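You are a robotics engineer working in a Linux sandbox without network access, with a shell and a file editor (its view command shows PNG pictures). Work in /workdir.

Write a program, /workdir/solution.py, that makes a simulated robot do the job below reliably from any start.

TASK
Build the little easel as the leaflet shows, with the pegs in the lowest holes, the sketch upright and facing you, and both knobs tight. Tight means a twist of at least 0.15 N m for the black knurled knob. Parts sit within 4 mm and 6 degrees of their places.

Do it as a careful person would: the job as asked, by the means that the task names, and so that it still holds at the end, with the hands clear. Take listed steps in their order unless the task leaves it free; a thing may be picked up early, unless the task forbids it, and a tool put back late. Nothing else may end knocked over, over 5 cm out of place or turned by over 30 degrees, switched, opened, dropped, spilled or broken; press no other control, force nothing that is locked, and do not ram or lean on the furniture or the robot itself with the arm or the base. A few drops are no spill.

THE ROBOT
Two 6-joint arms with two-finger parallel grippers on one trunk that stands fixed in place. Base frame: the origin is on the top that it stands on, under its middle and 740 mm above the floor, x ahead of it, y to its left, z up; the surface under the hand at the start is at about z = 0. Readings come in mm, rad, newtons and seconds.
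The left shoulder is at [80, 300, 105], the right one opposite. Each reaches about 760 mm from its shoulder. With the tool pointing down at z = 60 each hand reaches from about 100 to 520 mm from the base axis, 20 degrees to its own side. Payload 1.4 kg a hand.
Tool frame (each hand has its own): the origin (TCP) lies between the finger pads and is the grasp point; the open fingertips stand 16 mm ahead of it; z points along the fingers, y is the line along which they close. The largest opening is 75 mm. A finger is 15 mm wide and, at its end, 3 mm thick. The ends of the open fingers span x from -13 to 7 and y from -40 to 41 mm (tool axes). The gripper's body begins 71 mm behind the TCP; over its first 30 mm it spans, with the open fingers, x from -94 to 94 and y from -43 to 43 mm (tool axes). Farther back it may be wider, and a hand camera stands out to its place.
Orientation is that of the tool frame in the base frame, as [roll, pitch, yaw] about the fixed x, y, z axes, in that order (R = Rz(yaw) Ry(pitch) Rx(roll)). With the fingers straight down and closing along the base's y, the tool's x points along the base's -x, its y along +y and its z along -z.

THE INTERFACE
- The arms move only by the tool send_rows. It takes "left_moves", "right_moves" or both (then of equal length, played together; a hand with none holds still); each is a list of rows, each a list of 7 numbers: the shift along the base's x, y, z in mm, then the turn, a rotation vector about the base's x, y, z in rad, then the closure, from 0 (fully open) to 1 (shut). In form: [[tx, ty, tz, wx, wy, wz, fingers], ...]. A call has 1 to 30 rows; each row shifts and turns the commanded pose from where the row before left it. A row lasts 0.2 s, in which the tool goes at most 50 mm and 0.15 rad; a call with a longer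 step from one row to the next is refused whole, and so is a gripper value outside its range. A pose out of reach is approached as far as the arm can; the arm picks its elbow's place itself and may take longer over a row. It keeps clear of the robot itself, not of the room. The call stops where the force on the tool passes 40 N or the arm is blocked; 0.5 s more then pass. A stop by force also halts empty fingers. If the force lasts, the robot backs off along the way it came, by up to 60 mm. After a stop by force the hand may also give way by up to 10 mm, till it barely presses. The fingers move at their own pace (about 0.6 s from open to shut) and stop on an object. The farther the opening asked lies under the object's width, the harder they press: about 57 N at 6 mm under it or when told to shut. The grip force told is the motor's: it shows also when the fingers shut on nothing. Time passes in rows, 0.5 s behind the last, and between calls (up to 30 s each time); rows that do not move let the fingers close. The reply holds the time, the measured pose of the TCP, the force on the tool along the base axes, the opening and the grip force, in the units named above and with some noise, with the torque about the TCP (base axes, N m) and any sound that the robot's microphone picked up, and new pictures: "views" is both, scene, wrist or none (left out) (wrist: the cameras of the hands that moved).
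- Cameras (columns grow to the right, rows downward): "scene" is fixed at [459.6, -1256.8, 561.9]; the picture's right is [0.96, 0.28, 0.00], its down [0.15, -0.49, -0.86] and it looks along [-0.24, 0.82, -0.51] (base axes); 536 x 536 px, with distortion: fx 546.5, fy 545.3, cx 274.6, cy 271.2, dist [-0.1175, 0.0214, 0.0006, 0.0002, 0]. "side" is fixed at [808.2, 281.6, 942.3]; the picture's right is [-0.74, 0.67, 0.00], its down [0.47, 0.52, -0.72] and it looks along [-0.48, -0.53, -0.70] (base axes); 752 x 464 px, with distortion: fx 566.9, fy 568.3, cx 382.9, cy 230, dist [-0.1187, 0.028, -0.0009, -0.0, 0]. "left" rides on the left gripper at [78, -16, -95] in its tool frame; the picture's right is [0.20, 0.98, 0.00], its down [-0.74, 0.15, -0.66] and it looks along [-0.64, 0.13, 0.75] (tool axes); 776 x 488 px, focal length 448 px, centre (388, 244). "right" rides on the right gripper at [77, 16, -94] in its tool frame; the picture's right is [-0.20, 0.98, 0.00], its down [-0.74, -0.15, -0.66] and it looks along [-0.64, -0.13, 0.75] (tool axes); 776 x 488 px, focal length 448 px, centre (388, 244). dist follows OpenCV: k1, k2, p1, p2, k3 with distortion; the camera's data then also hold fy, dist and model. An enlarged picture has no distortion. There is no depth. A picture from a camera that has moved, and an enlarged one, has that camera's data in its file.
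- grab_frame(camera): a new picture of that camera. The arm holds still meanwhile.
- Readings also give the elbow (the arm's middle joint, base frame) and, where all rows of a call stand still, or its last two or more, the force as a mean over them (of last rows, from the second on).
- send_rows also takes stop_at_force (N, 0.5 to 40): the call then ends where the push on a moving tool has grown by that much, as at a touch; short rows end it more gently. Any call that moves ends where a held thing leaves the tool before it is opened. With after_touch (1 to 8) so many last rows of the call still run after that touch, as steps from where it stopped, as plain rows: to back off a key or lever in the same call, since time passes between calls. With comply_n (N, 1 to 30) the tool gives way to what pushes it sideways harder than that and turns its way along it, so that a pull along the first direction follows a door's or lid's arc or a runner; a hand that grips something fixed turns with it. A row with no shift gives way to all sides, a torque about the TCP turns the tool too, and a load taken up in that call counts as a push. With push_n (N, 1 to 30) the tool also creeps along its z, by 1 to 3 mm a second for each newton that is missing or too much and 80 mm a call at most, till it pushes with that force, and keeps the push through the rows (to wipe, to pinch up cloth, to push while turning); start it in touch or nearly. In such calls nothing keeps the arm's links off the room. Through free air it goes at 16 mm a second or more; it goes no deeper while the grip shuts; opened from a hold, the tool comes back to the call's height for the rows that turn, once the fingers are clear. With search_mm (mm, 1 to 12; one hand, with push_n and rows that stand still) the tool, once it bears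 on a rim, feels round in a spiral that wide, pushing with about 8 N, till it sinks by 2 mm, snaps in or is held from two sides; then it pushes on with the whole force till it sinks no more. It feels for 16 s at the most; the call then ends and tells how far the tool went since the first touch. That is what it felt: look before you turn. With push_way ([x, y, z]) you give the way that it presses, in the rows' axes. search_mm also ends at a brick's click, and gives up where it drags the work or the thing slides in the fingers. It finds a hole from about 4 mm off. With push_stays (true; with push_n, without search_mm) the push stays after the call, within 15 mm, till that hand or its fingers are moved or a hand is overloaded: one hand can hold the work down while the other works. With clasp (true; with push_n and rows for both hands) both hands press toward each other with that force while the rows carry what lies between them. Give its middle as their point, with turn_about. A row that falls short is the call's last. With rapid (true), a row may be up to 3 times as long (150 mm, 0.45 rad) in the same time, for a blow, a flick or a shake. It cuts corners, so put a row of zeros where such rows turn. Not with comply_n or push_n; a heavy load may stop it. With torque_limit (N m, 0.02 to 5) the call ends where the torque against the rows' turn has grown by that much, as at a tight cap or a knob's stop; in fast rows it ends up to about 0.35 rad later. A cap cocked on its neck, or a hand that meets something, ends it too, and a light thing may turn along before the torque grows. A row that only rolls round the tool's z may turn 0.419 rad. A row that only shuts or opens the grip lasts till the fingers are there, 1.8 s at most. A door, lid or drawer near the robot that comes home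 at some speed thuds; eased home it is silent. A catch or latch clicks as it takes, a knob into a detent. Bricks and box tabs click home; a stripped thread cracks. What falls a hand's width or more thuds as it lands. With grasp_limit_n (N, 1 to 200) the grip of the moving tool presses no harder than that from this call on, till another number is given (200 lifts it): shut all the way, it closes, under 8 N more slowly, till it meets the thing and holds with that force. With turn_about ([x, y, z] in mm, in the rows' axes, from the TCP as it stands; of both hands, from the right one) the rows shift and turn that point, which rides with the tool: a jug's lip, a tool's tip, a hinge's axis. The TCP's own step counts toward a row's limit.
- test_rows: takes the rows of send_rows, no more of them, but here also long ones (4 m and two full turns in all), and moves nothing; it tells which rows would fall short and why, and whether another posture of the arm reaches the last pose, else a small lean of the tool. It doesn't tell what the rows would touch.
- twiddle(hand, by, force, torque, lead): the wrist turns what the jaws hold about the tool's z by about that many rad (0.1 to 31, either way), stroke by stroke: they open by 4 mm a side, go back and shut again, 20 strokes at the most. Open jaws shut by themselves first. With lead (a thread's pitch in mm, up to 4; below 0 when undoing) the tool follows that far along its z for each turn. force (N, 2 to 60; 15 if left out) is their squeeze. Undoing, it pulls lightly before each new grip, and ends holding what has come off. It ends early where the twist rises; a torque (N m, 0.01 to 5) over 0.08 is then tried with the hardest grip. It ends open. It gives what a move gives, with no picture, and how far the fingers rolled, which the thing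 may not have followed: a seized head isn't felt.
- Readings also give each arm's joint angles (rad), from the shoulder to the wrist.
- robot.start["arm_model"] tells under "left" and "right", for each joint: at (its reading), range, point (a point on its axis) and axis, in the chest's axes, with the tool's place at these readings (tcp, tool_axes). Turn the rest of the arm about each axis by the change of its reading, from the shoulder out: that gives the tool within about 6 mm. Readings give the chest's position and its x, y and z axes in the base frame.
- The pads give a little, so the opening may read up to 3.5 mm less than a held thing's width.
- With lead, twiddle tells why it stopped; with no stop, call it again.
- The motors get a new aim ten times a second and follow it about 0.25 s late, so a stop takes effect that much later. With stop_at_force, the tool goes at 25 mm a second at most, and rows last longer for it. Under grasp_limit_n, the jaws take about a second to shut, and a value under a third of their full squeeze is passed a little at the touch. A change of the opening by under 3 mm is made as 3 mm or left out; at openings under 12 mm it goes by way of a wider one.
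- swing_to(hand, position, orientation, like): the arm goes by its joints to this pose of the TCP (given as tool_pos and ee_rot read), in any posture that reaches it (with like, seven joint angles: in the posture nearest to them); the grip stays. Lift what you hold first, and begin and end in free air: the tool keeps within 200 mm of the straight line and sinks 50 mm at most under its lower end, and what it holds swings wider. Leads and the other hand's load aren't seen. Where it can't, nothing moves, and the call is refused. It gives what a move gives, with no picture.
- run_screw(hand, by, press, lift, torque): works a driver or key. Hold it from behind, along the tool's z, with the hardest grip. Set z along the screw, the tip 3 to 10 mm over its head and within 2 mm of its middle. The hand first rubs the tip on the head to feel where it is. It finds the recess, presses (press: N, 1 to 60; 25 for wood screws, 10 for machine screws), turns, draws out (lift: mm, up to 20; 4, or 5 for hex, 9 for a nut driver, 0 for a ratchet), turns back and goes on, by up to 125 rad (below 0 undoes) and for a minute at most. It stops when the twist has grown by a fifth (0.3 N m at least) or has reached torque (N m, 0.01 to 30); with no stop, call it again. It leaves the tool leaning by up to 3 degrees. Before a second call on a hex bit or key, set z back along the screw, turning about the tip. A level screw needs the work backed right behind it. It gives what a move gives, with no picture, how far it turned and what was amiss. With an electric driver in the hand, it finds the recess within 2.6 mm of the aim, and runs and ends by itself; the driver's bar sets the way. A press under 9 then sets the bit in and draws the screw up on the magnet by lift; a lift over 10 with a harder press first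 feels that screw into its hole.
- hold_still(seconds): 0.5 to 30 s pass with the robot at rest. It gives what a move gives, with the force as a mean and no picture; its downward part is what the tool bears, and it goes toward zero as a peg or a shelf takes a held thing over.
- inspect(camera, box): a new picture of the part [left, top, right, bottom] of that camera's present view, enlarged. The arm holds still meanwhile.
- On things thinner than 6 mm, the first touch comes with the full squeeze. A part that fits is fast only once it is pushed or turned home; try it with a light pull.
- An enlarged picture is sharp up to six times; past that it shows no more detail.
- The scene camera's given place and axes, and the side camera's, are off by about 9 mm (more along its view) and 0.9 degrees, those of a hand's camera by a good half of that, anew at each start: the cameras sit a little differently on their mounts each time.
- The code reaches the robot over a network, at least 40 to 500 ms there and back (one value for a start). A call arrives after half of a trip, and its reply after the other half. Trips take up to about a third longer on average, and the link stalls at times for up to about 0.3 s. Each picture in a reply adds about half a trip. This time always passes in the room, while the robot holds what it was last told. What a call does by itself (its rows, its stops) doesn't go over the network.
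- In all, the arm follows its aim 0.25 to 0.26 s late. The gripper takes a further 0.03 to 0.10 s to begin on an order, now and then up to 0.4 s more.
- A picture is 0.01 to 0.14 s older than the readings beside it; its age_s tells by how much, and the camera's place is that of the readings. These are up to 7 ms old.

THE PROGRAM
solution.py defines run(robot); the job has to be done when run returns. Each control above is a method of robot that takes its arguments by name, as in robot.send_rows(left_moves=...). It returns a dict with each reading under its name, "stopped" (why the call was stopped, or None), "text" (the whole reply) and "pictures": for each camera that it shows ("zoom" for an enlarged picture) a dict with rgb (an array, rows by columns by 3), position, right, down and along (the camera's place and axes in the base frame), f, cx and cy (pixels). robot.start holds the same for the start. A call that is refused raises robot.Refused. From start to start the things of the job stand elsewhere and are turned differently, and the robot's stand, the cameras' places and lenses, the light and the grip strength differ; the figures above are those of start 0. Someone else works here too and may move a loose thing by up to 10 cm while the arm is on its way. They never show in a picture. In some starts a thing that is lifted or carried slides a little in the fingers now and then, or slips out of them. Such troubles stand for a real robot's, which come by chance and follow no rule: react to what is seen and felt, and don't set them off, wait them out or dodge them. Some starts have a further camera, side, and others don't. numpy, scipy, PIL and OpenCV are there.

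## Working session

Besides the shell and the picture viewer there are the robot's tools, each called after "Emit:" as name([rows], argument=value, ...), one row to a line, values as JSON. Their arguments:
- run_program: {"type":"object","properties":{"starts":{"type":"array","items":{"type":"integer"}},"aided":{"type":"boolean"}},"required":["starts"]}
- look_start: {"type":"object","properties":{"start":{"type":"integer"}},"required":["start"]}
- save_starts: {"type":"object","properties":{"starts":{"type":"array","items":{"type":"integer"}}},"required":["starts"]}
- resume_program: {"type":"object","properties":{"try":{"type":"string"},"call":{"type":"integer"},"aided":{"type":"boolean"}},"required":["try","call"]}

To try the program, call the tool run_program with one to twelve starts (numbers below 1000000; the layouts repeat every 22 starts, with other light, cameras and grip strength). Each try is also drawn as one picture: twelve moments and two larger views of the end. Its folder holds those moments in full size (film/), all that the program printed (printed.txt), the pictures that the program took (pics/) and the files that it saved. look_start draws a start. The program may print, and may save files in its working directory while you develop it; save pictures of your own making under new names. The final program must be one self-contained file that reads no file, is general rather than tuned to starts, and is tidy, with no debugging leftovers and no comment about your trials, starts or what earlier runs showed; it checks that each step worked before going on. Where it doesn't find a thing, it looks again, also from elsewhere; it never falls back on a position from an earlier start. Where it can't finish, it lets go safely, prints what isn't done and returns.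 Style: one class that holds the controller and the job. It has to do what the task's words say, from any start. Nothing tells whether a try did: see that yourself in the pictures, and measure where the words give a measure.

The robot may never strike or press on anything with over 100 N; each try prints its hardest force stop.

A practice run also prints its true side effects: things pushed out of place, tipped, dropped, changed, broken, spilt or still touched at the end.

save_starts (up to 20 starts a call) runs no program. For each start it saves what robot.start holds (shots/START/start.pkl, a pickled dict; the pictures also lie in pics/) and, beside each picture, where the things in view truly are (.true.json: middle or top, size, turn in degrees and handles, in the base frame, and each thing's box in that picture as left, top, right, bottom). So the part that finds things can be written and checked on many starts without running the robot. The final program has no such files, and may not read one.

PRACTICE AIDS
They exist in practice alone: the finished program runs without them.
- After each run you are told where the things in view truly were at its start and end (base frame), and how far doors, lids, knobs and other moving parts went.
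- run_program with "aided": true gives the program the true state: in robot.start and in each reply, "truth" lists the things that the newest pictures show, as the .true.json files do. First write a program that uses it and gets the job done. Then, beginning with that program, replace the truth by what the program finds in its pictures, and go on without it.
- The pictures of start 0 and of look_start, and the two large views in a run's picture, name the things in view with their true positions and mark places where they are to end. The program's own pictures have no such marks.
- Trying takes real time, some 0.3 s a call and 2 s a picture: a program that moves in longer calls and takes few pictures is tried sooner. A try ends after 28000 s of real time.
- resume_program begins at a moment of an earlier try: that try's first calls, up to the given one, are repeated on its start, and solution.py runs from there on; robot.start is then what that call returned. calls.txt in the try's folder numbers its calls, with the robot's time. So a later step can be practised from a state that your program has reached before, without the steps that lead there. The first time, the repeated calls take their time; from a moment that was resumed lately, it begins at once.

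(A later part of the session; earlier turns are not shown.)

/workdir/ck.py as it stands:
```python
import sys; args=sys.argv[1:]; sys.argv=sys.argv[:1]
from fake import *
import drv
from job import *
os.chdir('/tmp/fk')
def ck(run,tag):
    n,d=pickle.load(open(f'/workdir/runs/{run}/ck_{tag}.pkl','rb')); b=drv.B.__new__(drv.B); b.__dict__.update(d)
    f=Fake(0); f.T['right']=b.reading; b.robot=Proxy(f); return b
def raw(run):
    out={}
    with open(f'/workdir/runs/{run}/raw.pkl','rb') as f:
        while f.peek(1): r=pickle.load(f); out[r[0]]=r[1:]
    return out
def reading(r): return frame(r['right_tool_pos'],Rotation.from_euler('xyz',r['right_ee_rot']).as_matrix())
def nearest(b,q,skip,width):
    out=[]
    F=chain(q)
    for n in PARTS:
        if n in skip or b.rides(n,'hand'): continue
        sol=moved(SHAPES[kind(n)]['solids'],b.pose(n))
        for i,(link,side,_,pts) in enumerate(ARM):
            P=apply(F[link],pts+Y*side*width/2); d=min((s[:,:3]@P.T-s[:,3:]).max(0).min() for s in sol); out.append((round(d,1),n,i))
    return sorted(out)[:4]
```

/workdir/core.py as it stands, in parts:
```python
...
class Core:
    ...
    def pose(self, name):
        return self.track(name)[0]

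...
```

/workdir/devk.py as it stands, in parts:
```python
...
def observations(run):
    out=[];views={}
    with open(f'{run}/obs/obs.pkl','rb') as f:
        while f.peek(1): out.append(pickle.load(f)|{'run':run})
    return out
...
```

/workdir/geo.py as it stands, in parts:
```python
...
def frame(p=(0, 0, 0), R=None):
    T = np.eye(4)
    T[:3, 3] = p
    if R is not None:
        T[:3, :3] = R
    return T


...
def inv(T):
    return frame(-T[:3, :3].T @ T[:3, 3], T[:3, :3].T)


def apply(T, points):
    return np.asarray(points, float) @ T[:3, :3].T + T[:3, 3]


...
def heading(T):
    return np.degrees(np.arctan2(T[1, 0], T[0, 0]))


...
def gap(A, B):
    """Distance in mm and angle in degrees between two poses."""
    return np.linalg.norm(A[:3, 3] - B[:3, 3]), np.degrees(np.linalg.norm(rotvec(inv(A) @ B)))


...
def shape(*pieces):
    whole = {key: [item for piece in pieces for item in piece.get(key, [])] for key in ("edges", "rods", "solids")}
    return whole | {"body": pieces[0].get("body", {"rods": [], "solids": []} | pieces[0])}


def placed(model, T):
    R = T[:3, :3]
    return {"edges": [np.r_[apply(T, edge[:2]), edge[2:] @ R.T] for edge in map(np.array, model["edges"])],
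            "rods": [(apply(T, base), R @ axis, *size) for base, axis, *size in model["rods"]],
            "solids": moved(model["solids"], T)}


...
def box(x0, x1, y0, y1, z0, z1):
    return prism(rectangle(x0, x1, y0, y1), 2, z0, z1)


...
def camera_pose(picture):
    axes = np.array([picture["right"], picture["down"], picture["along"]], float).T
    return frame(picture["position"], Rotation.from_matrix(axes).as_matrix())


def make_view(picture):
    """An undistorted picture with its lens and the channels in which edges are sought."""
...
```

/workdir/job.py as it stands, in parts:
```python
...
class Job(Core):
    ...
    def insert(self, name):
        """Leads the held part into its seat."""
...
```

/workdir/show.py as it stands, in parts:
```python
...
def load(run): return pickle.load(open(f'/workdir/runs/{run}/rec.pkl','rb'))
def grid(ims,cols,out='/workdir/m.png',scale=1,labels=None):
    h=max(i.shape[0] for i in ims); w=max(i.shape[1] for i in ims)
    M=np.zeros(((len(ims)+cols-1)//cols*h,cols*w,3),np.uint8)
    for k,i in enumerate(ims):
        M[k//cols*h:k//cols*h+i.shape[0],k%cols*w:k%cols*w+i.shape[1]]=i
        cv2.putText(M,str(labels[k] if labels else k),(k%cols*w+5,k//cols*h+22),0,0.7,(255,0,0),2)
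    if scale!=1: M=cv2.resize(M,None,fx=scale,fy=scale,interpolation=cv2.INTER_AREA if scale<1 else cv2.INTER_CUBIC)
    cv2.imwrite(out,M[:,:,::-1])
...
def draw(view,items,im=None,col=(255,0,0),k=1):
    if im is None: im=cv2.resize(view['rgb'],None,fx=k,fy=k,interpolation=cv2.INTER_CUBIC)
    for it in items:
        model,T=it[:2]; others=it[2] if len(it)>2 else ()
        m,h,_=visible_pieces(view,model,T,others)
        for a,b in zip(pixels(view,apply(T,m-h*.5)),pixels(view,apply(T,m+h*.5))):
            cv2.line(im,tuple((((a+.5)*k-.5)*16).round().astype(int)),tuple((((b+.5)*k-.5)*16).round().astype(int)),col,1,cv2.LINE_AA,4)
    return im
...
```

```bash
cd /workdir; sed -n 1218,1275p runs/025_start25/log.txt | grep -v "n 0 odds" | cut -c1-150; echo ......; sed -n 1448,1467p runs/025_start25/log.txt | grep -v "n 0 odds" | cut -c1-150; echo ......; sed -n 1540,1562p runs/025_start27/log.txt | grep -v "n 0 odds" | cut -c1-150; echo ......; sed -n 1462,1486p runs/025_start30/log.txt | grep -v "n 0 odds" | cut -c1-150
```

```text
#192 t363 r 7r [ 0.2  0.2 40.1] [ 0. -0.  0.] c1.00  -> [249.1 -96.9  83.5] F [ 0.3  0.4 -3.9] T [ 0.05 -0.02  0.01] w 7.1 g 56.0 
#193 t365 r 7r [-29.5 -84.  -22.5] [0.2 0.3 3.6] c1.00  -> [ 219.2 -180.6   63.2] F [3.6 3.  0.3] T [-0.01  0.1  -0.02] w 7.1 g 55.8 
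#194 grab_frame {'camera': 'right'}
   see right holder: share 1.00 n 59 odds 0.4 d [ 0.3 -0.6 -0.3] [-0.1  0.  -0.1]
   see right plinth: share 1.00 n 82 odds 0.8 d [ 0.2 -0.3  0.3] [-0.   0.1 -0. ]
   see right upright 1: share 0.98 n 56 odds 0.5 d [ 0.   0.2 -0.2] [-0.  -0.   0.1]
   see right trough: share 0.95 n 19 odds 0.4 d [ 0.  -0.2  0. ] [-0.  -0.1  0. ]
   see right knob 2: share 0.20 n 10 odds 0.1 d [0.  0.  0.1] [ 0. -0. -0.]
   wider sketch 1 3.7
   see right sketch: share 1.00 n 26 odds 1.9 d [ 0.6  4.4 -0.2] [-0.9  0.4  1.1]
   see right brace 1: share 0.92 n 39 odds 0.7 d [-0.4 -0.2 -0.3] [ 0.2 -0.5 -0. ]
   see right brace 2: share 0.82 n 17 odds 0.8 d [-0.4  0.1  0.1] [ 0.  -0.1  0.1]
SAY setback: the knob 2 is not where it was ['secure', 'secure', 'mount_part', 'fetch', 'put_down', 'miss', 'lose']
RECOVER
#195 t368 r 2r [0. 0. 0.] [0. 0. 0.] c1.00  -> [ 219.2 -180.7   63.1] F [3.6 3.  0.5] T [ 0.02  0.03 -0.04] w 7.1 g 56.3 
#196 t369 r 5r [ 1.1  0.1 30. ] [ 0. -0. -0.] c1.00  -> [ 221.1 -180.2   90.8] F [-0.1  0.8 -2.9] T [ 0.07 -0.01 -0.07] w 6.9 g 55.6 
#197 t376 r 30r [129.6  29.   90.6] [-40.1 -15.  123.6] c1.00  -> [ 347.8 -153.   180.3] F [-1.7 -4.2 -2.7] T [0.02 0.1  0.01] w 6.9 g 55.7 
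#198 t378 r 6r [ 6.  12.7 11.5] [-5.5 -0.6  8.2] c1.00  -> [ 355.6 -140.1  192.7] F [ 0.1 -0.2  1.7] T [0.07 0.14 0.02] w 6.9 g 55.7 
#199 grab_frame {'camera': 'right'}
   orient ['holder', 'plinth', 'upright 1', 'knob 1', 'sketch', 'brace 2', 'peg 1', 'peg 2'] 0.98 210 0.9
   see right holder: share 0.97 n 30 odds 0.3 d [-0.3 -0.4 -0.1] [-0.1  0.   0. ]
   see right plinth: share 1.00 n 105 odds 0.6 d [-0.2 -0.  -0.6] [-0.   0.1 -0. ]
   see right leaflet: share 0.00 n 8 odds 0.0 d [ 0. -0. -0.] [ 0. -0. -0.]
   see right upright 1: share 0.97 n 38 odds 0.1 d [ 0. -0. -0.] [-0. -0. -0.]
   see right upright 2: share 0.67 n 9 odds 0.3 d [ 0.1 -0.1 -0. ] [-0.  0.  0.]
   see right knob 1: share 0.94 n 32 odds 0.7 d [ 0.3 -0.   0.4] [-0.  -0.1 -0. ]
   see right brace 1: share 0.95 n 39 odds 0.3 d [ 0.3 -0.1 -0.5] [0.1 0.8 0.1]
   glance knob 2 [352. 132.] 23.656909984160965 0.45 0.45
   glance knob 2 [372.  88.] 23.656909984160965 0.41 0.33
   glance knob 2 [ 404. -172.] 41.65690998416096 0.31 0.53
   body knob 2 0.0 0
#200 t381 r 6r [-10.8  34.6 -19.4] [-10.8  -5.9   0.6] c1.00  -> [ 344.3 -103.9  173.2] F [-1.  -6.2 -2. ] T [0.09 0.12 0.02] w 6.9 g 56.0 
#201 grab_frame {'camera': 'right'}
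   orient ['holder', 'plinth', 'knob 1', 'brace 2', 'peg 1'] 1.0 151 0.9
   see right holder: share 1.00 n 17 odds 0.5 d [-0.7 -0.3 -0.1] [-0.1  0.1  0. ]
   see right plinth: share 1.00 n 102 odds 0.4 d [ 0.  -0.1  0. ] [ 0.1  0.1 -0.1]
   see right upright 1: share 0.96 n 23 odds 0.1 d [-0.  -0.1 -0. ] [ 0. -0. -0.]
   see right upright 2: share 0.89 n 9 odds 0.2 d [ 0.  -0.1 -0. ] [-0. -0.  0.]
......
#249 t467 r 10r [ -30.5 -129.3  -21. ] [0.3 0.4 3.6] c1.00  -> [ 217.8 -180.4   64. ] F [3.7 3.7 0.3] T [ 0.04  0.08 -0.01] w 6.9 g 55.9 
#250 grab_frame {'camera': 'right'}
   see right holder: share 1.00 n 65 odds 0.6 d [ 0.7 -0.8 -0.4] [-0.1  0.  -0.2]
   see right plinth: share 0.99 n 71 odds 0.6 d [ 0.2 -0.2 -0.1] [-0.   0.1  0. ]
   see right upright 1: share 1.00 n 48 odds 0.3 d [ 0.1  0.1 -0. ] [0. 0. 0.]
   see right trough: share 0.95 n 20 odds 0.4 d [ 0.  -0.1  0. ] [ 0.1 -0.1 -0. ]
   see right knob 2: share 0.27 n 11 odds 0.3 d [0.1 0.  0. ] [ 0. -0. -0.]
   wider sketch 1 4.4
   see right sketch: share 0.97 n 30 odds 1.5 d [2.2 4.4 2.4] [-0.9  1.5  1. ]
   see right brace 1: share 0.97 n 35 odds 1.0 d [-0.2  0.2 -0.4] [-0.1  0.3 -0.2]
   see right brace 2: share 0.97 n 39 odds 0.6 d [-0.7 -0.1 -0.3] [ 0.1 -0.3 -0.1]
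SAY setback: the knob 2 is not where it was ['secure', 'secure', 'mount_part', 'fetch', 'put_down', 'miss', 'lose']
......
#394 t805 r 5r [-3.7 -1.1 34.9] [-0.  0.  0.] c0.19  -> [ 297.5 -459.4   56.9] F [ 0.8 -0.2 -3.2] T [-0.05  0.   -0.02] w 60.5 g 0.1 
#395 t812 r 30r [-109.6  -15.5   27.4] [-35.3 -58.1 140.7] c0.13  -> [ 185.6 -470.8   84.5] F [ 0.8  3.4 -0.4] T [-0.13  0.15 -0.13] w 64.6 g 0.1 
#396 t815 r 10r [  2.7 -23.1 -18.1] [-16.5 -13.1  17. ] c0.13  -> [ 188.7 -492.3   67.9] F [-0.7  0.8  3. ] T [-0.02  0.12 -0.15] w 64.6 g 0.0 
#397 grab_frame {'camera': 'right'}
   see right plinth: share 1.00 n 68 odds 1.6 d [ 2.5 -0.5 -3.2] [-0.3 -0.6  0. ]
   see right ledge: share 1.00 n 85 odds 2.3 d [1.  1.1 0.9] [-0.3 -0.2 -0.1]
   see right clamp: share 0.19 n 79 odds 1.3 d [0.6 0.5 0.5] [-0.  -0.   0.1]
   see right upright 1: share 0.85 n 75 odds 0.6 d [-0.   0.4 -0.1] [-0.1  0.1 -0.2]
   see right upright 2: share 1.00 n 14 odds 0.1 d [0.1 0.1 0. ] [-0.  0. -0.]
   see right rail: share 0.40 n 63 odds 0.2 d [0.1 0.1 0.1] [-0. -0.  0.]
   see right trough: share 0.85 n 13 odds 0.6 d [-0.1 -0.1  0.6] [ 0.  -0.1 -0.2]
   see right brace 1: share 1.00 n 6 odds 0.8 d [ 0.1  0.4 -0.8] [-0.1 -0.1 -0.2]
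   see right brace 2: share 1.00 n 5 odds 0.9 d [ 0.2  0.2 -1. ] [-0.1 -0.  -0.1]
   see right peg 1: share 1.00 n 25 odds 0.2 d [ 0.3  0.  -0.4] [-0.1  0.2  0. ]
   see right peg 2: share 0.93 n 15 odds 0.1 d [ 0.1  0.  -0.1] [ 0.  0. -0.]
SAY setback: the clamp is not where it was ['secure', 'secure', 'mount_part', 'fetch', 'take', 'reach', 'expect', 'miss', 'lose']
RECOVER
#398 t819 r 2r [0. 0. 0.] [0. 0. 0.] c0.13  -> [ 188.7 -492.4   67.7] F [0.3 1.6 2.1] T [-0.01  0.18 -0.16] w 64.6 g 0.1 
......
OFF upright 1 [-0.05 -0.01  0.68 -0.06  0.12 -0.46]
== upright 1 TRUE[  0.3 -59.9 121. ] err[-0.1  0.   0.7] yaw-180 tilt0
== CK upright1 call 167 t 321 real 580 send 321 grab 87 insp 44
STEP upright 2
#168 t329 r 30r [ 120.8 -133.5   65. ] [115.7 -45.1 -53.3] c0.57  -> [ 369.9 -381.9  188.2] F [0.5 0.2 2.3] T [-0.01  0.14 -0.02] w 32.0 g 0.1 
#169 t332 r 10r [ -63.   -31.  -127.1] [ 21.4  19.2 -13.3] c0.57  -> [ 312.7 -412.8   65.7] F [-0.5  0.5  1.5] T [-0.1  -0.03  0.03] w 32.0 g 0.0 
#170 grab_frame {'camera': 'right'}
   see right plinth: share 0.90 n 21 odds 0.4 d [-0.6 -0.  -0.2] [-0.   0.2 -0.1]
   see right upright 2: share 0.11 n 83 odds 1.9 d [ 1.1  3.3 -2.3] [ 0.2 -0.4 -0.5]
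   see right rail: share 1.00 n 50 odds 1.2 d [-2.  -3.1 -0.6] [-0.3  0.2 -0.3]
   see right trough: share 0.84 n 25 odds 2.1 d [-1.   0.3  0.1] [-0.2  0.1  0.1]
SAY setback: the upright 2 is not where it was ['secure', 'secure', 'mount_part', 'fetch', 'take', 'reach', 'expect', 'lose']
RECOVER
```

```bash
cd /workdir; python3 - <<'EOF'
import cv2
from show import grid
fs=['025_start25/ov/0194_right','025_start25/ov/0250_right','025_start27/ov/0397_right','025_start30/ov/0170_right']
grid([cv2.imread(f'runs/{f}.jpg')[:,:,::-1] for f in fs],2,labels=fs)
EOF
grep "upright 2: share" runs/025_start30/log.txt | head -30 | cut -c1-120; grep "clamp: share" runs/025_start27/log.txt | grep -v "n 0" | head -24 | cut -c1-120
```

```text
   see right upright 2: share 0.00 n 0 odds 0.0 d [-0. -0. -0.] [0. 0. 0.]
   see right upright 2: share 0.00 n 0 odds 0.0 d [-0.  0. -0.] [0. 0. 0.]
   see right upright 2: share 0.00 n 0 odds 0.0 d [ 0.  0. -0.] [0. 0. 0.]
   see right upright 2: share 0.00 n 0 odds 0.0 d [-0.  0.  0.] [0. 0. 0.]
   see right upright 2: share 0.00 n 0 odds 0.0 d [-0. -0.  0.] [0. 0. 0.]
   see right upright 2: share 0.00 n 7 odds 0.0 d [ 0. -0.  0.] [-0. -0. -0.]
   see right upright 2: share 0.00 n 0 odds 0.0 d [ 0.  0. -0.] [0. 0. 0.]
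   see right upright 2: share 0.00 n 7 odds 0.0 d [ 0. -0.  0.] [ 0. -0. -0.]
   see right upright 2: share 0.17 n 6 odds 0.1 d [-0.5  1.4  0.1] [-0.  -0.   0.1]
   see right upright 2: share 0.00 n 0 odds 0.0 d [ 0.  0. -0.] [0. 0. 0.]
   see right upright 2: share 0.00 n 7 odds 0.0 d [ 0. -0. -0.] [-0.  0. -0.]
   see right upright 2: share 0.00 n 7 odds 0.0 d [-0. -0. -0.] [0. 0. 0.]
   see right upright 2: share 0.00 n 7 odds 0.0 d [ 0.  -0.1 -0. ] [ 0.  0. -0.]
   see right upright 2: share 0.00 n 7 odds 0.0 d [-0. -0. -0.] [-0.  0. -0.]
   see right upright 2: share 0.00 n 0 odds 0.0 d [-0.  0.  0.] [0. 0. 0.]
   see right upright 2: share 0.00 n 0 odds 0.0 d [ 0. -0. -0.] [0. 0. 0.]
   see right upright 2: share 0.00 n 0 odds 0.0 d [-0. -0.  0.] [0. 0. 0.]
   see right upright 2: share 0.00 n 0 odds 0.0 d [-0.  0.  0.] [0. 0. 0.]
   see right upright 2: share 0.00 n 7 odds 0.0 d [-0. -0. -0.] [ 0. -0. -0.]
   see right upright 2: share 0.00 n 7 odds 0.0 d [ 0. -0.  0.] [ 0.  0. -0.]
   see right upright 2: share 0.00 n 6 odds 0.0 d [0. 0. 0.] [-0. -0. -0.]
   see right upright 2: share 0.00 n 0 odds 0.0 d [ 0. -0.  0.] [0. 0. 0.]
   see right upright 2: share 0.00 n 0 odds 0.0 d [-0.  0.  0.] [0. 0. 0.]
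   see right upright 2: share 0.00 n 0 odds 0.0 d [ 0. -0. -0.] [0. 0. 0.]
   see right upright 2: share 0.95 n 81 odds 0.1 d [ 0.1  0.  -0. ] [ 0. -0.  0.]
   see right upright 2: share 1.00 n 5 odds 0.2 d [ 0.1 -0.1  0. ] [-0. -0.  0.]
   see right upright 2: share 0.96 n 69 odds 0.5 d [0.3 0.1 0.2] [-0. -0.  0.]
   see scene upright 2: share 0.97 n 116 odds 1.2 d [ 0.1 -1.3 -0.4] [-0.   0.1 -0.1]
   see side upright 2: share 0.99 n 89 odds 1.0 d [ 0.5 -0.  -0.5] [-0.  -0.1 -0. ]
   see right upright 2: share 0.96 n 98 odds 0.6 d [ 0.3  0.  -0.1] [-0.  -0.   0.1]
   see right clamp: share 0.08 n 12 odds 0.1 d [ 0.5 -1.6 -0. ] [-0. -0. -0.]
   see right clamp: share 0.00 n 12 odds 0.0 d [-0.1  0.2  0. ] [0. 0. 0.]
   see right clamp: share 0.31 n 13 odds 0.6 d [-11.3  -0.2  -0.2] [-0.   0.1  0.3]
   see right clamp: share 1.00 n 76 odds 0.6 d [ 0.1 -0.  -0.4] [0.1 0.  0. ]
   see right clamp: share 0.94 n 34 odds 1.1 d [-1.4 -0.4 -0.4] [ 0.   0.  -0.2]
   see scene clamp: share 1.00 n 73 odds 1.8 d [ 0.5 -0.7 -0.1] [ 0.  0. -0.]
   see side clamp: share 0.89 n 44 odds 0.2 d [-0.  -0.1 -0.1] [ 0.  0. -0.]
   see right clamp: share 1.00 n 29 odds 0.7 d [-0.5 -0.2 -0.3] [ 0.   0.1 -0.1]
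   see right clamp: share 0.94 n 79 odds 2.9 d [ 1.3 -3.7  1.3] [-0.3  0.1 -0.1]
   see right clamp: share 0.89 n 76 odds 1.8 d [ 1.  -0.3  0.4] [-0.1  0.   0. ]
   see right clamp: share 1.00 n 26 odds 1.7 d [-2.1 -0.6  0.8] [-0.1  0.1 -0.2]
   see scene clamp: share 1.00 n 69 odds 0.4 d [ 0.   0.  -0.1] [-0.  0.  0.]
   see side clamp: share 0.91 n 44 odds 0.1 d [-0.   0.1 -0. ] [-0.  0.  0.]
   see right clamp: share 1.00 n 73 odds 3.2 d [ 0.3  0.1 -2.1] [-0.3  0.7  0.1]
   see right clamp: share 0.99 n 78 odds 1.3 d [ 1.1  0.1 -0.8] [-0.   0.1  0.1]
   see right clamp: share 0.94 n 65 odds 1.0 d [-0.5 -0.1 -1. ] [-0.1  0.2 -0. ]
   see right clamp: share 0.85 n 52 odds 2.0 d [-2.5 -2.4  0.5] [-0.3  0.2 -0.4]
   see right clamp: share 0.19 n 79 odds 1.3 d [0.6 0.5 0.5] [-0.  -0.   0.1]
   see right clamp: share 0.84 n 80 odds 0.9 d [-0.1  0.3  0. ] [ 0. -0. -0.]
   see right clamp: share 0.96 n 97 odds 0.9 d [-0.3 -0.   0.4] [-0.  0. -0.]
   see right clamp: share 0.94 n 66 odds 2.0 d [-3.3 -1.1  0.6] [-0.1  0.3 -0.3]
   see scene clamp: share 1.00 n 74 odds 1.2 d [ 0.3 -0.  -0. ] [-0.  0. -0.]
   see side clamp: share 1.00 n 53 odds 0.7 d [-0.2  0.1  0. ] [0. 0. 0.]
   see right clamp: share 0.26 n 80 odds 0.9 d [ 0.  -0.2  0.5] [-0.1 -0.   0. ]
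```

View /workdir/m.png

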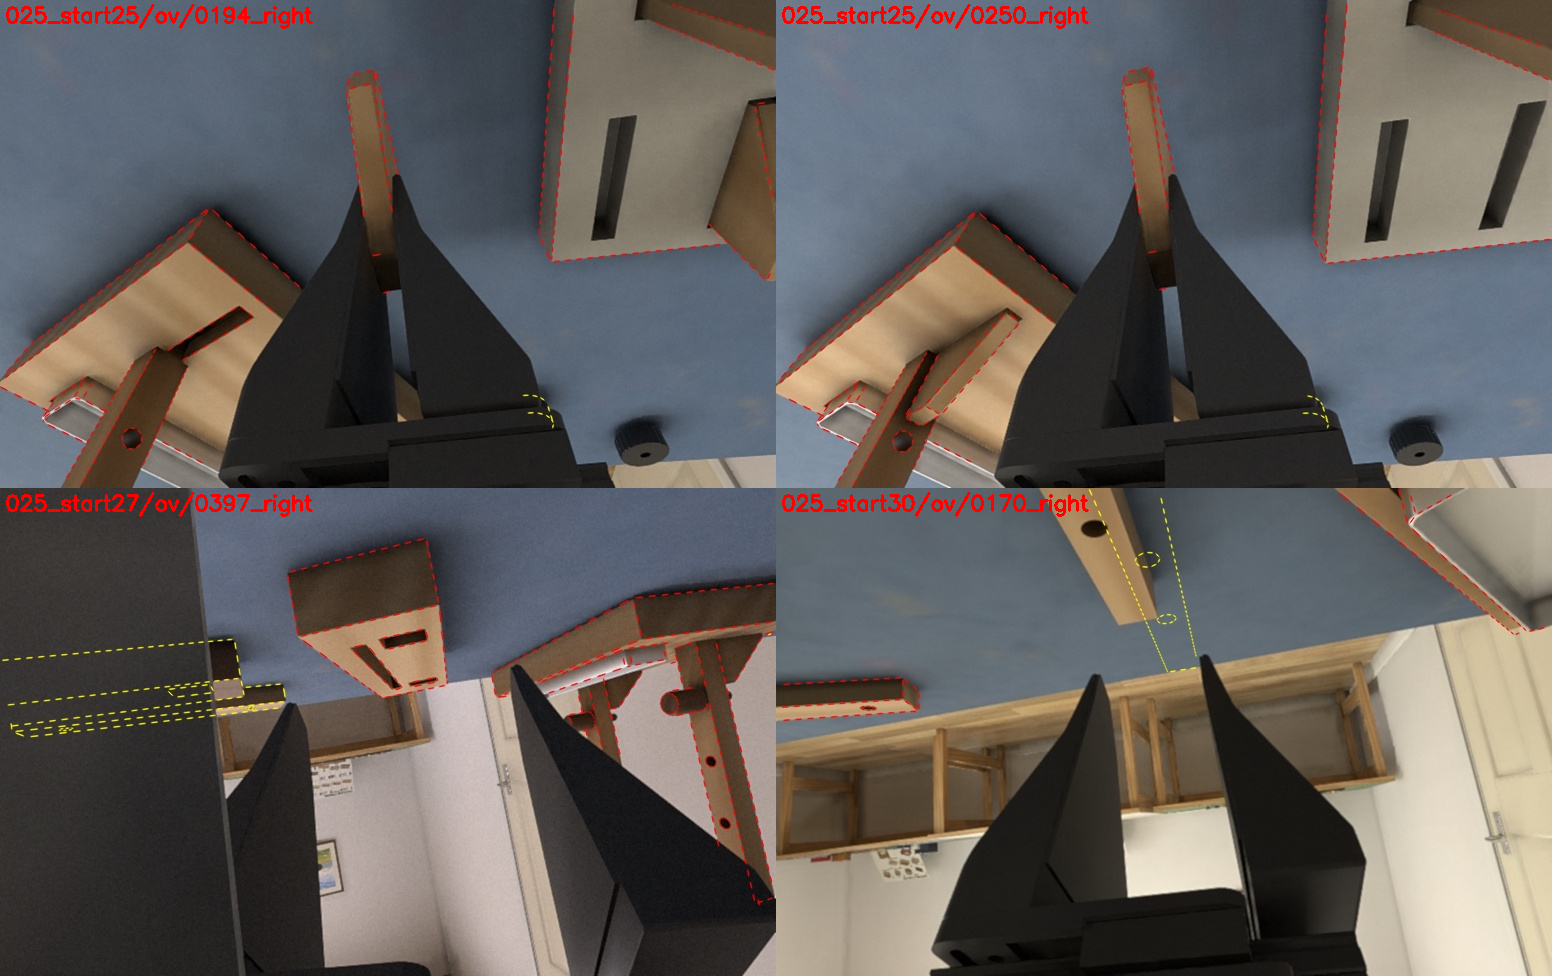

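```bash
cd /workdir; cat > t_x.py <<'EOF'
from devk import *
from show import *
st=pickle.load(open('shots/0/start.pkl','rb')); ims=[]
for c in('scene','side'):
    v=make_view(st['pictures'][c]); B=placed(shape(box(-36,36,-100,100,0,20),box(-40,40,-40,40,0,70)),frame(STAND))
    ims.append(draw(v,[(B,inv(v['pose']))],k=2))
obs=[o for o in observations('runs/025_start27') if o['id']=='0397_right']; print(obs[0]['pose'].round(2))
grid([ims[0][250:800,0:800],ims[1][100:650,300:1100]],2)
EOF
python3 t_x.py; python3 - <<'EOF'
import sys; sys.path.insert(0,'/workdir'); sys.argv=sys.argv[:1]
from devk import *
# how much does the reading still change after a call with rest 0/1/2
for r in ('025_start25','025_start27'):
    R={}
    with open(f'/workdir/runs/{r}/raw.pkl','rb') as f:
        while f.peek(1): x=pickle.load(f); R[x[0]]=x[1:]
    ob={int(o['id'][:4]):o['pose'] for o in observations(f'/workdir/runs/{r}') if 'right' in o['id']}
    st=pickle.load(open(f'/workdir/shots/{r[9:]}/start.pkl','rb')); rd=lambda x:frame(x['right_tool_pos'],Rotation.from_euler('xyz',x['right_ee_rot']).as_matrix())
    M=inv(rd(st))@camera_pose(st['pictures']['right']); out={}
    for n,C in ob.items():
        if n-1 in R and R[n-1][0]=='send_rows':
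            m=np.array(R[n-1][1]['right_moves']); rest=int(np.argmax(np.r_[np.abs(m[::-1,:6]).sum(1)>0,True]))
            out.setdefault(rest,[]).append(gap(rd(R[n-1][2]),C@inv(M)))
    for k,v in sorted(out.items()): print(r,k,len(v),np.percentile(v,[50,90,100],axis=0).T.round(2).tolist())
    print('rows',sum(len(v[1]['right_moves']) for v in R.values() if v[0]=='send_rows'),'sends',sum(v[0]=='send_rows' for v in R.values()),'pics',sum(v[0]!='send_rows' for v in R.values()))
EOF
```

```text
[[  -0.22    0.1     0.97   68.2 ]
 [   0.97   -0.13    0.23 -520.8 ]
 [   0.14    0.99   -0.07   79.3 ]
 [   0.      0.      0.      1.  ]]
025_start25 1 17 [[0.73, 1.23, 1.65], [0.11, 0.17, 0.19]]
025_start25 2 192 [[0.95, 1.59, 1.97], [0.1, 0.16, 0.25]]
rows 4608 sends 512 pics 349
025_start27 1 5 [[0.45, 1.2, 1.64], [0.07, 0.19, 0.22]]
025_start27 2 211 [[0.93, 1.4, 1.97], [0.14, 0.21, 0.47]]
rows 3833 sends 504 pics 356
```

View /workdir/m.png

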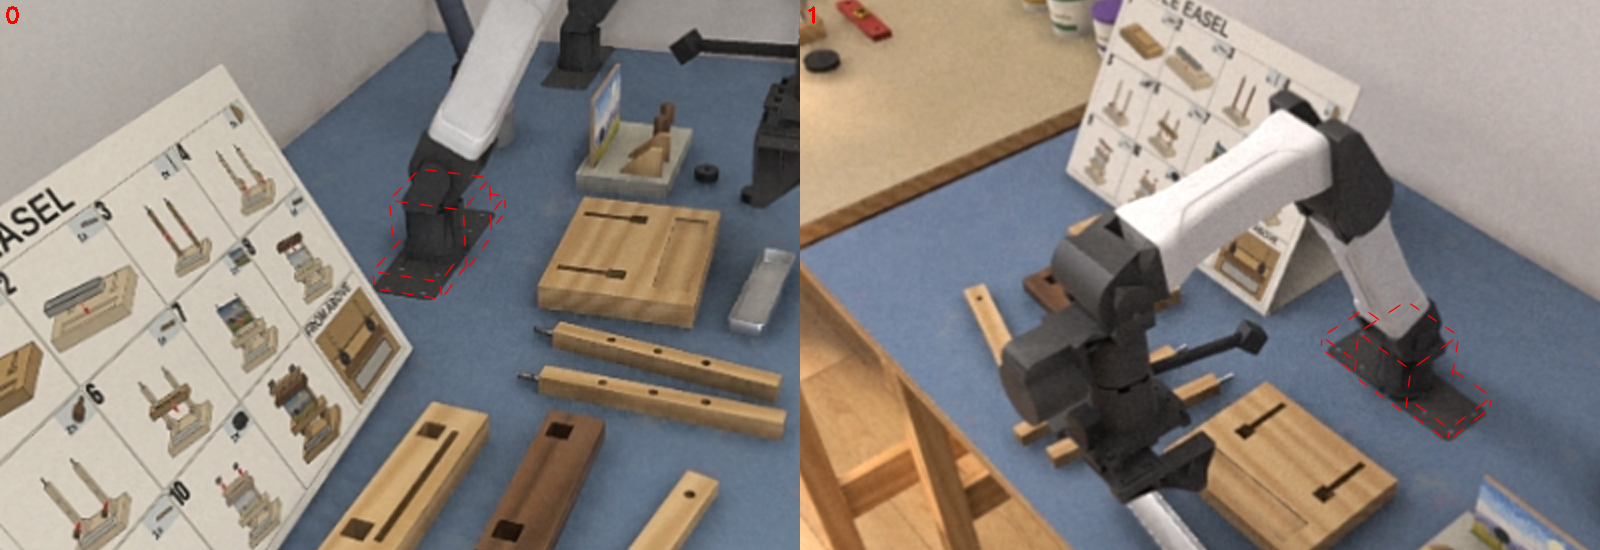

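```bash
cd /workdir; for s in 23 25 27 30; do grep "^FOUND" runs/025_start$s/log.txt | cut -c1-60; grep "leaflet" runs/025_start$s/log.txt | grep -v "n 0 odds\|orient" | cut -c1-110 | head -12; done; cat > t_x.py <<'EOF'
from ck import *
from show import *
for r in ('025_start23','025_start25','025_start27','025_start30'):
    b=ck(r,'brace2'); T=b.pose('leaflet'); print(r,T[:3,3].round(),heading(T))
b=ck('025_start27','peg2'); obs=[o for o in observations('/workdir/runs/025_start27') if o['id']=='0397_right']; C=obs[0]['pose']; print(apply(inv(b.pose('leaflet')),C[:3,3]))
R=raw('025_start25'); ob={int(o['id'][:4]):o['pose'] for o in observations(f'/workdir/runs/025_start25') if 'right' in o['id']}; b=ck('025_start25','cal')
d=[];e=[]
for n,C in ob.items():
    if n-1 in R and R[n-1][0]=='send_rows':
        A=reading(R[n-1][2]); B=C@inv(b.mount); d.append((B-A)[:3,3]); e.append((inv(A)@B)[:3,3])
print(np.mean(d,0),np.std(d,0),np.mean(e,0),np.std(e,0))
EOF
python3 t_x.py
```

```text
FOUND ['holder', 'plinth', 'leaflet', 'ledge', 'clamp', 'upr
   glance leaflet [544.  48.] 66.28348606379396 0.18 0.43
   glance leaflet [536. 104.] 36.28348606379395 0.15 0.36
   glance leaflet [544. -56.] -41.71651393620605 0.14 0.39
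   body leaflet 0.0 0
   body leaflet 0.0 0
   body leaflet 0.18 38
   see right leaflet: share 0.00 n 8 odds 0.0 d [ 0.  0. -0.] [0. 0. 0.]
   glance leaflet [544. -56.] -23.53572234101072 0.19 0.49
   glance leaflet [544. -96.] -11.535722341010723 0.16 0.5
   glance leaflet [544.  64.] 30.46427765898928 0.14 0.52
   body leaflet 0.26 23
   body leaflet 0.31 26
FOUND ['holder', 'plinth', 'leaflet', 'ledge', 'clamp', 'upr
   glance leaflet [504. -48.] -16.27143273199445 0.23 0.46
   glance leaflet [ 272. -232.] -82.27143273199445 0.21 0.44
   glance leaflet [ 256. -200.] 13.728567268005548 0.16 0.33
   body leaflet 0.11 45
   body leaflet 0.11 56
   glance leaflet [ 232. -368.] -18.028633168685353 0.29 0.3
   glance leaflet [ 272. -232.] 5.971366831314647 0.27 0.34
   glance leaflet [ 272. -368.] -6.028633168685353 0.25 0.31
   glance leaflet [ 512. -488.] -12.08420727130519 0.2 0.64
   glance leaflet [ 496. -448.] -18.08420727130519 0.19 0.6
   glance leaflet [ 504. -608.] 65.91579272869481 0.18 0.71
   body leaflet 0.33 40
FOUND ['holder', 'plinth', 'leaflet', 'ledge', 'clamp', 'upr
   glance leaflet [544. -88.] -18.579206810131783 0.21 0.53
   glance leaflet [544. -24.] -30.579206810131783 0.18 0.49
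   glance leaflet [536.  88.] 29.420793189868217 0.16 0.42
   body leaflet 0.07 28
   body leaflet 0.24 45
   body leaflet 0.0 0
   see right leaflet: share 0.00 n 9 odds 0.0 d [0. 0. 0.] [ 0. -0.  0.]
   glance leaflet [544. -80.] -17.592559969853685 0.23 0.52
   glance leaflet [544.  16.] -41.59255996985368 0.2 0.58
   glance leaflet [544. -32.] -35.59255996985368 0.19 0.5
   body leaflet 0.12 26
   body leaflet 0.1 21
FOUND ['holder', 'plinth', 'leaflet', 'ledge', 'clamp', 'upr
   glance leaflet [496. -32.] -16.953283543607515 0.19 0.43
   glance leaflet [496. 112.] 73.04671645639249 0.16 0.41
   glance leaflet [ 504. -112.] -46.95328354360751 0.14 0.49
   body leaflet 0.17 41
   body leaflet 0.0 0
   body leaflet 0.17 53
   glance leaflet [520. -32.] -18.40376093678435 0.17 0.45
   glance leaflet [512.  72.] 29.59623906321565 0.16 0.5
   glance leaflet [512. 160.] 29.59623906321565 0.16 0.4
   body leaflet 0.3 20
   body leaflet 0.23 26
   body leaflet 0.2 15
025_start23 [  53. -623.    2.] -7.001683629903334
025_start25 [  300.     0. -5000.] 0.0
025_start27 [  300.     0. -5000.] 0.0
025_start30 [  300.     0. -5000.] 0.0
[-231.8 -520.8 5079.3]
[ 0.42 -0.46  0.06] [0.54 0.52 0.43] [0.26 0.56 0.22] [0.48 0.6  0.36]
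```

```bash
cd /workdir; python3 - <<'EOF'
import cv2,glob,json
from show import grid
ims=[];lab=[]
for s in (23,25,27,30):
    for c in ('scene','side'):
        f=f'shots/{s}/pics/000_{c}.png'
        if glob.glob(f): ims.append(cv2.imread(f)[:,:,::-1]); lab.append(f'{s}{c}')
for s in (25,27,30):
    fs=sorted(glob.glob(f'runs/025_start{s}/ov/*right.jpg'))[3:5]
    for f in fs: ims.append(cv2.imread(f)[:,:,::-1]); lab.append(f[9:])
grid(ims,4,scale=.5,labels=lab)
EOF
grep -n "leaflet\|grab_frame" runs/025_start27/log.txt | grep -v "n 0 odds\|orient" | cut -c1-110 | head -44
```

```text
2:#2 grab_frame {'camera': 'right'}
18:   glance leaflet [544. -88.] -18.579206810131783 0.21 0.53
19:   glance leaflet [544. -24.] -30.579206810131783 0.18 0.49
20:   glance leaflet [536.  88.] 29.420793189868217 0.16 0.42
21:   body leaflet 0.07 28
22:   body leaflet 0.24 45
23:   body leaflet 0.0 0
63:#4 grab_frame {'camera': 'right'}
74:   see right leaflet: share 0.00 n 9 odds 0.0 d [0. 0. 0.] [ 0. -0.  0.]
75:   glance leaflet [544. -80.] -17.592559969853685 0.23 0.52
76:   glance leaflet [544.  16.] -41.59255996985368 0.2 0.58
77:   glance leaflet [544. -32.] -35.59255996985368 0.19 0.5
78:   body leaflet 0.12 26
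79:   body leaflet 0.1 21
80:   body leaflet 0.05 19
109:#6 grab_frame {'camera': 'right'}
120:   glance leaflet [ 536. -352.] 29.804422950537745 0.22 0.53
121:   glance leaflet [ 536. -472.] 71.80442295053774 0.2 0.67
122:   glance leaflet [ 112. -488.] 41.80442295053774 0.19 0.11
123:   body leaflet 0.11 46
124:   body leaflet 0.06 68
164:#8 grab_frame {'camera': 'right'}
176:   see right leaflet: share 0.00 n 8 odds 0.0 d [ 0.  0. -0.] [-0. -0. -0.]
177:   glance leaflet [ 536. -328.] 29.905522057544793 0.3 0.43
178:   glance leaflet [ 536. -288.] 17.905522057544793 0.25 0.39
179:   glance leaflet [ 536. -480.] -36.09447794245521 0.2 0.54
180:   body leaflet 0.0 0
181:   body leaflet 0.0 0
182:   body leaflet 0.12 32
218:#10 grab_frame {'camera': 'right'}
232:   see right leaflet: share 0.00 n 7 odds 0.0 d [0. 0. 0.] [ 0.  0. -0.]
233:   glance leaflet [  88. -632.] -0.06106470722814275 0.34 0.54
234:   glance leaflet [  72. -480.] 5.938935292771857 0.27 0.21
235:   glance leaflet [  88. -528.] -6.061064707228143 0.26 0.26
236:   body leaflet 0.87 53
259:#12 grab_frame {'camera': 'right'}
275:   see right leaflet: share 0.75 n 8 odds 1.0 d [18.3 -3.   0.1] [ 0.   0.1 -1. ]
276:   glance leaflet [  88. -744.] -29.909773756005265 0.22 0.12
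277:   glance leaflet [  40. -848.] -17.909773756005265 0.19 0.07
278:   glance leaflet [ 104. -704.] -29.909773756005265 0.19 0.27
286:FOUND ['holder', 'plinth', 'leaflet', 'ledge', 'clamp', 'upright 1', 'upright 2', 'rail', 'trough', 'knob 
325:#16 grab_frame {'camera': 'right'}
344:#18 grab_frame {'camera': 'right'}
364:#20 grab_frame {'camera': 'right'}
```

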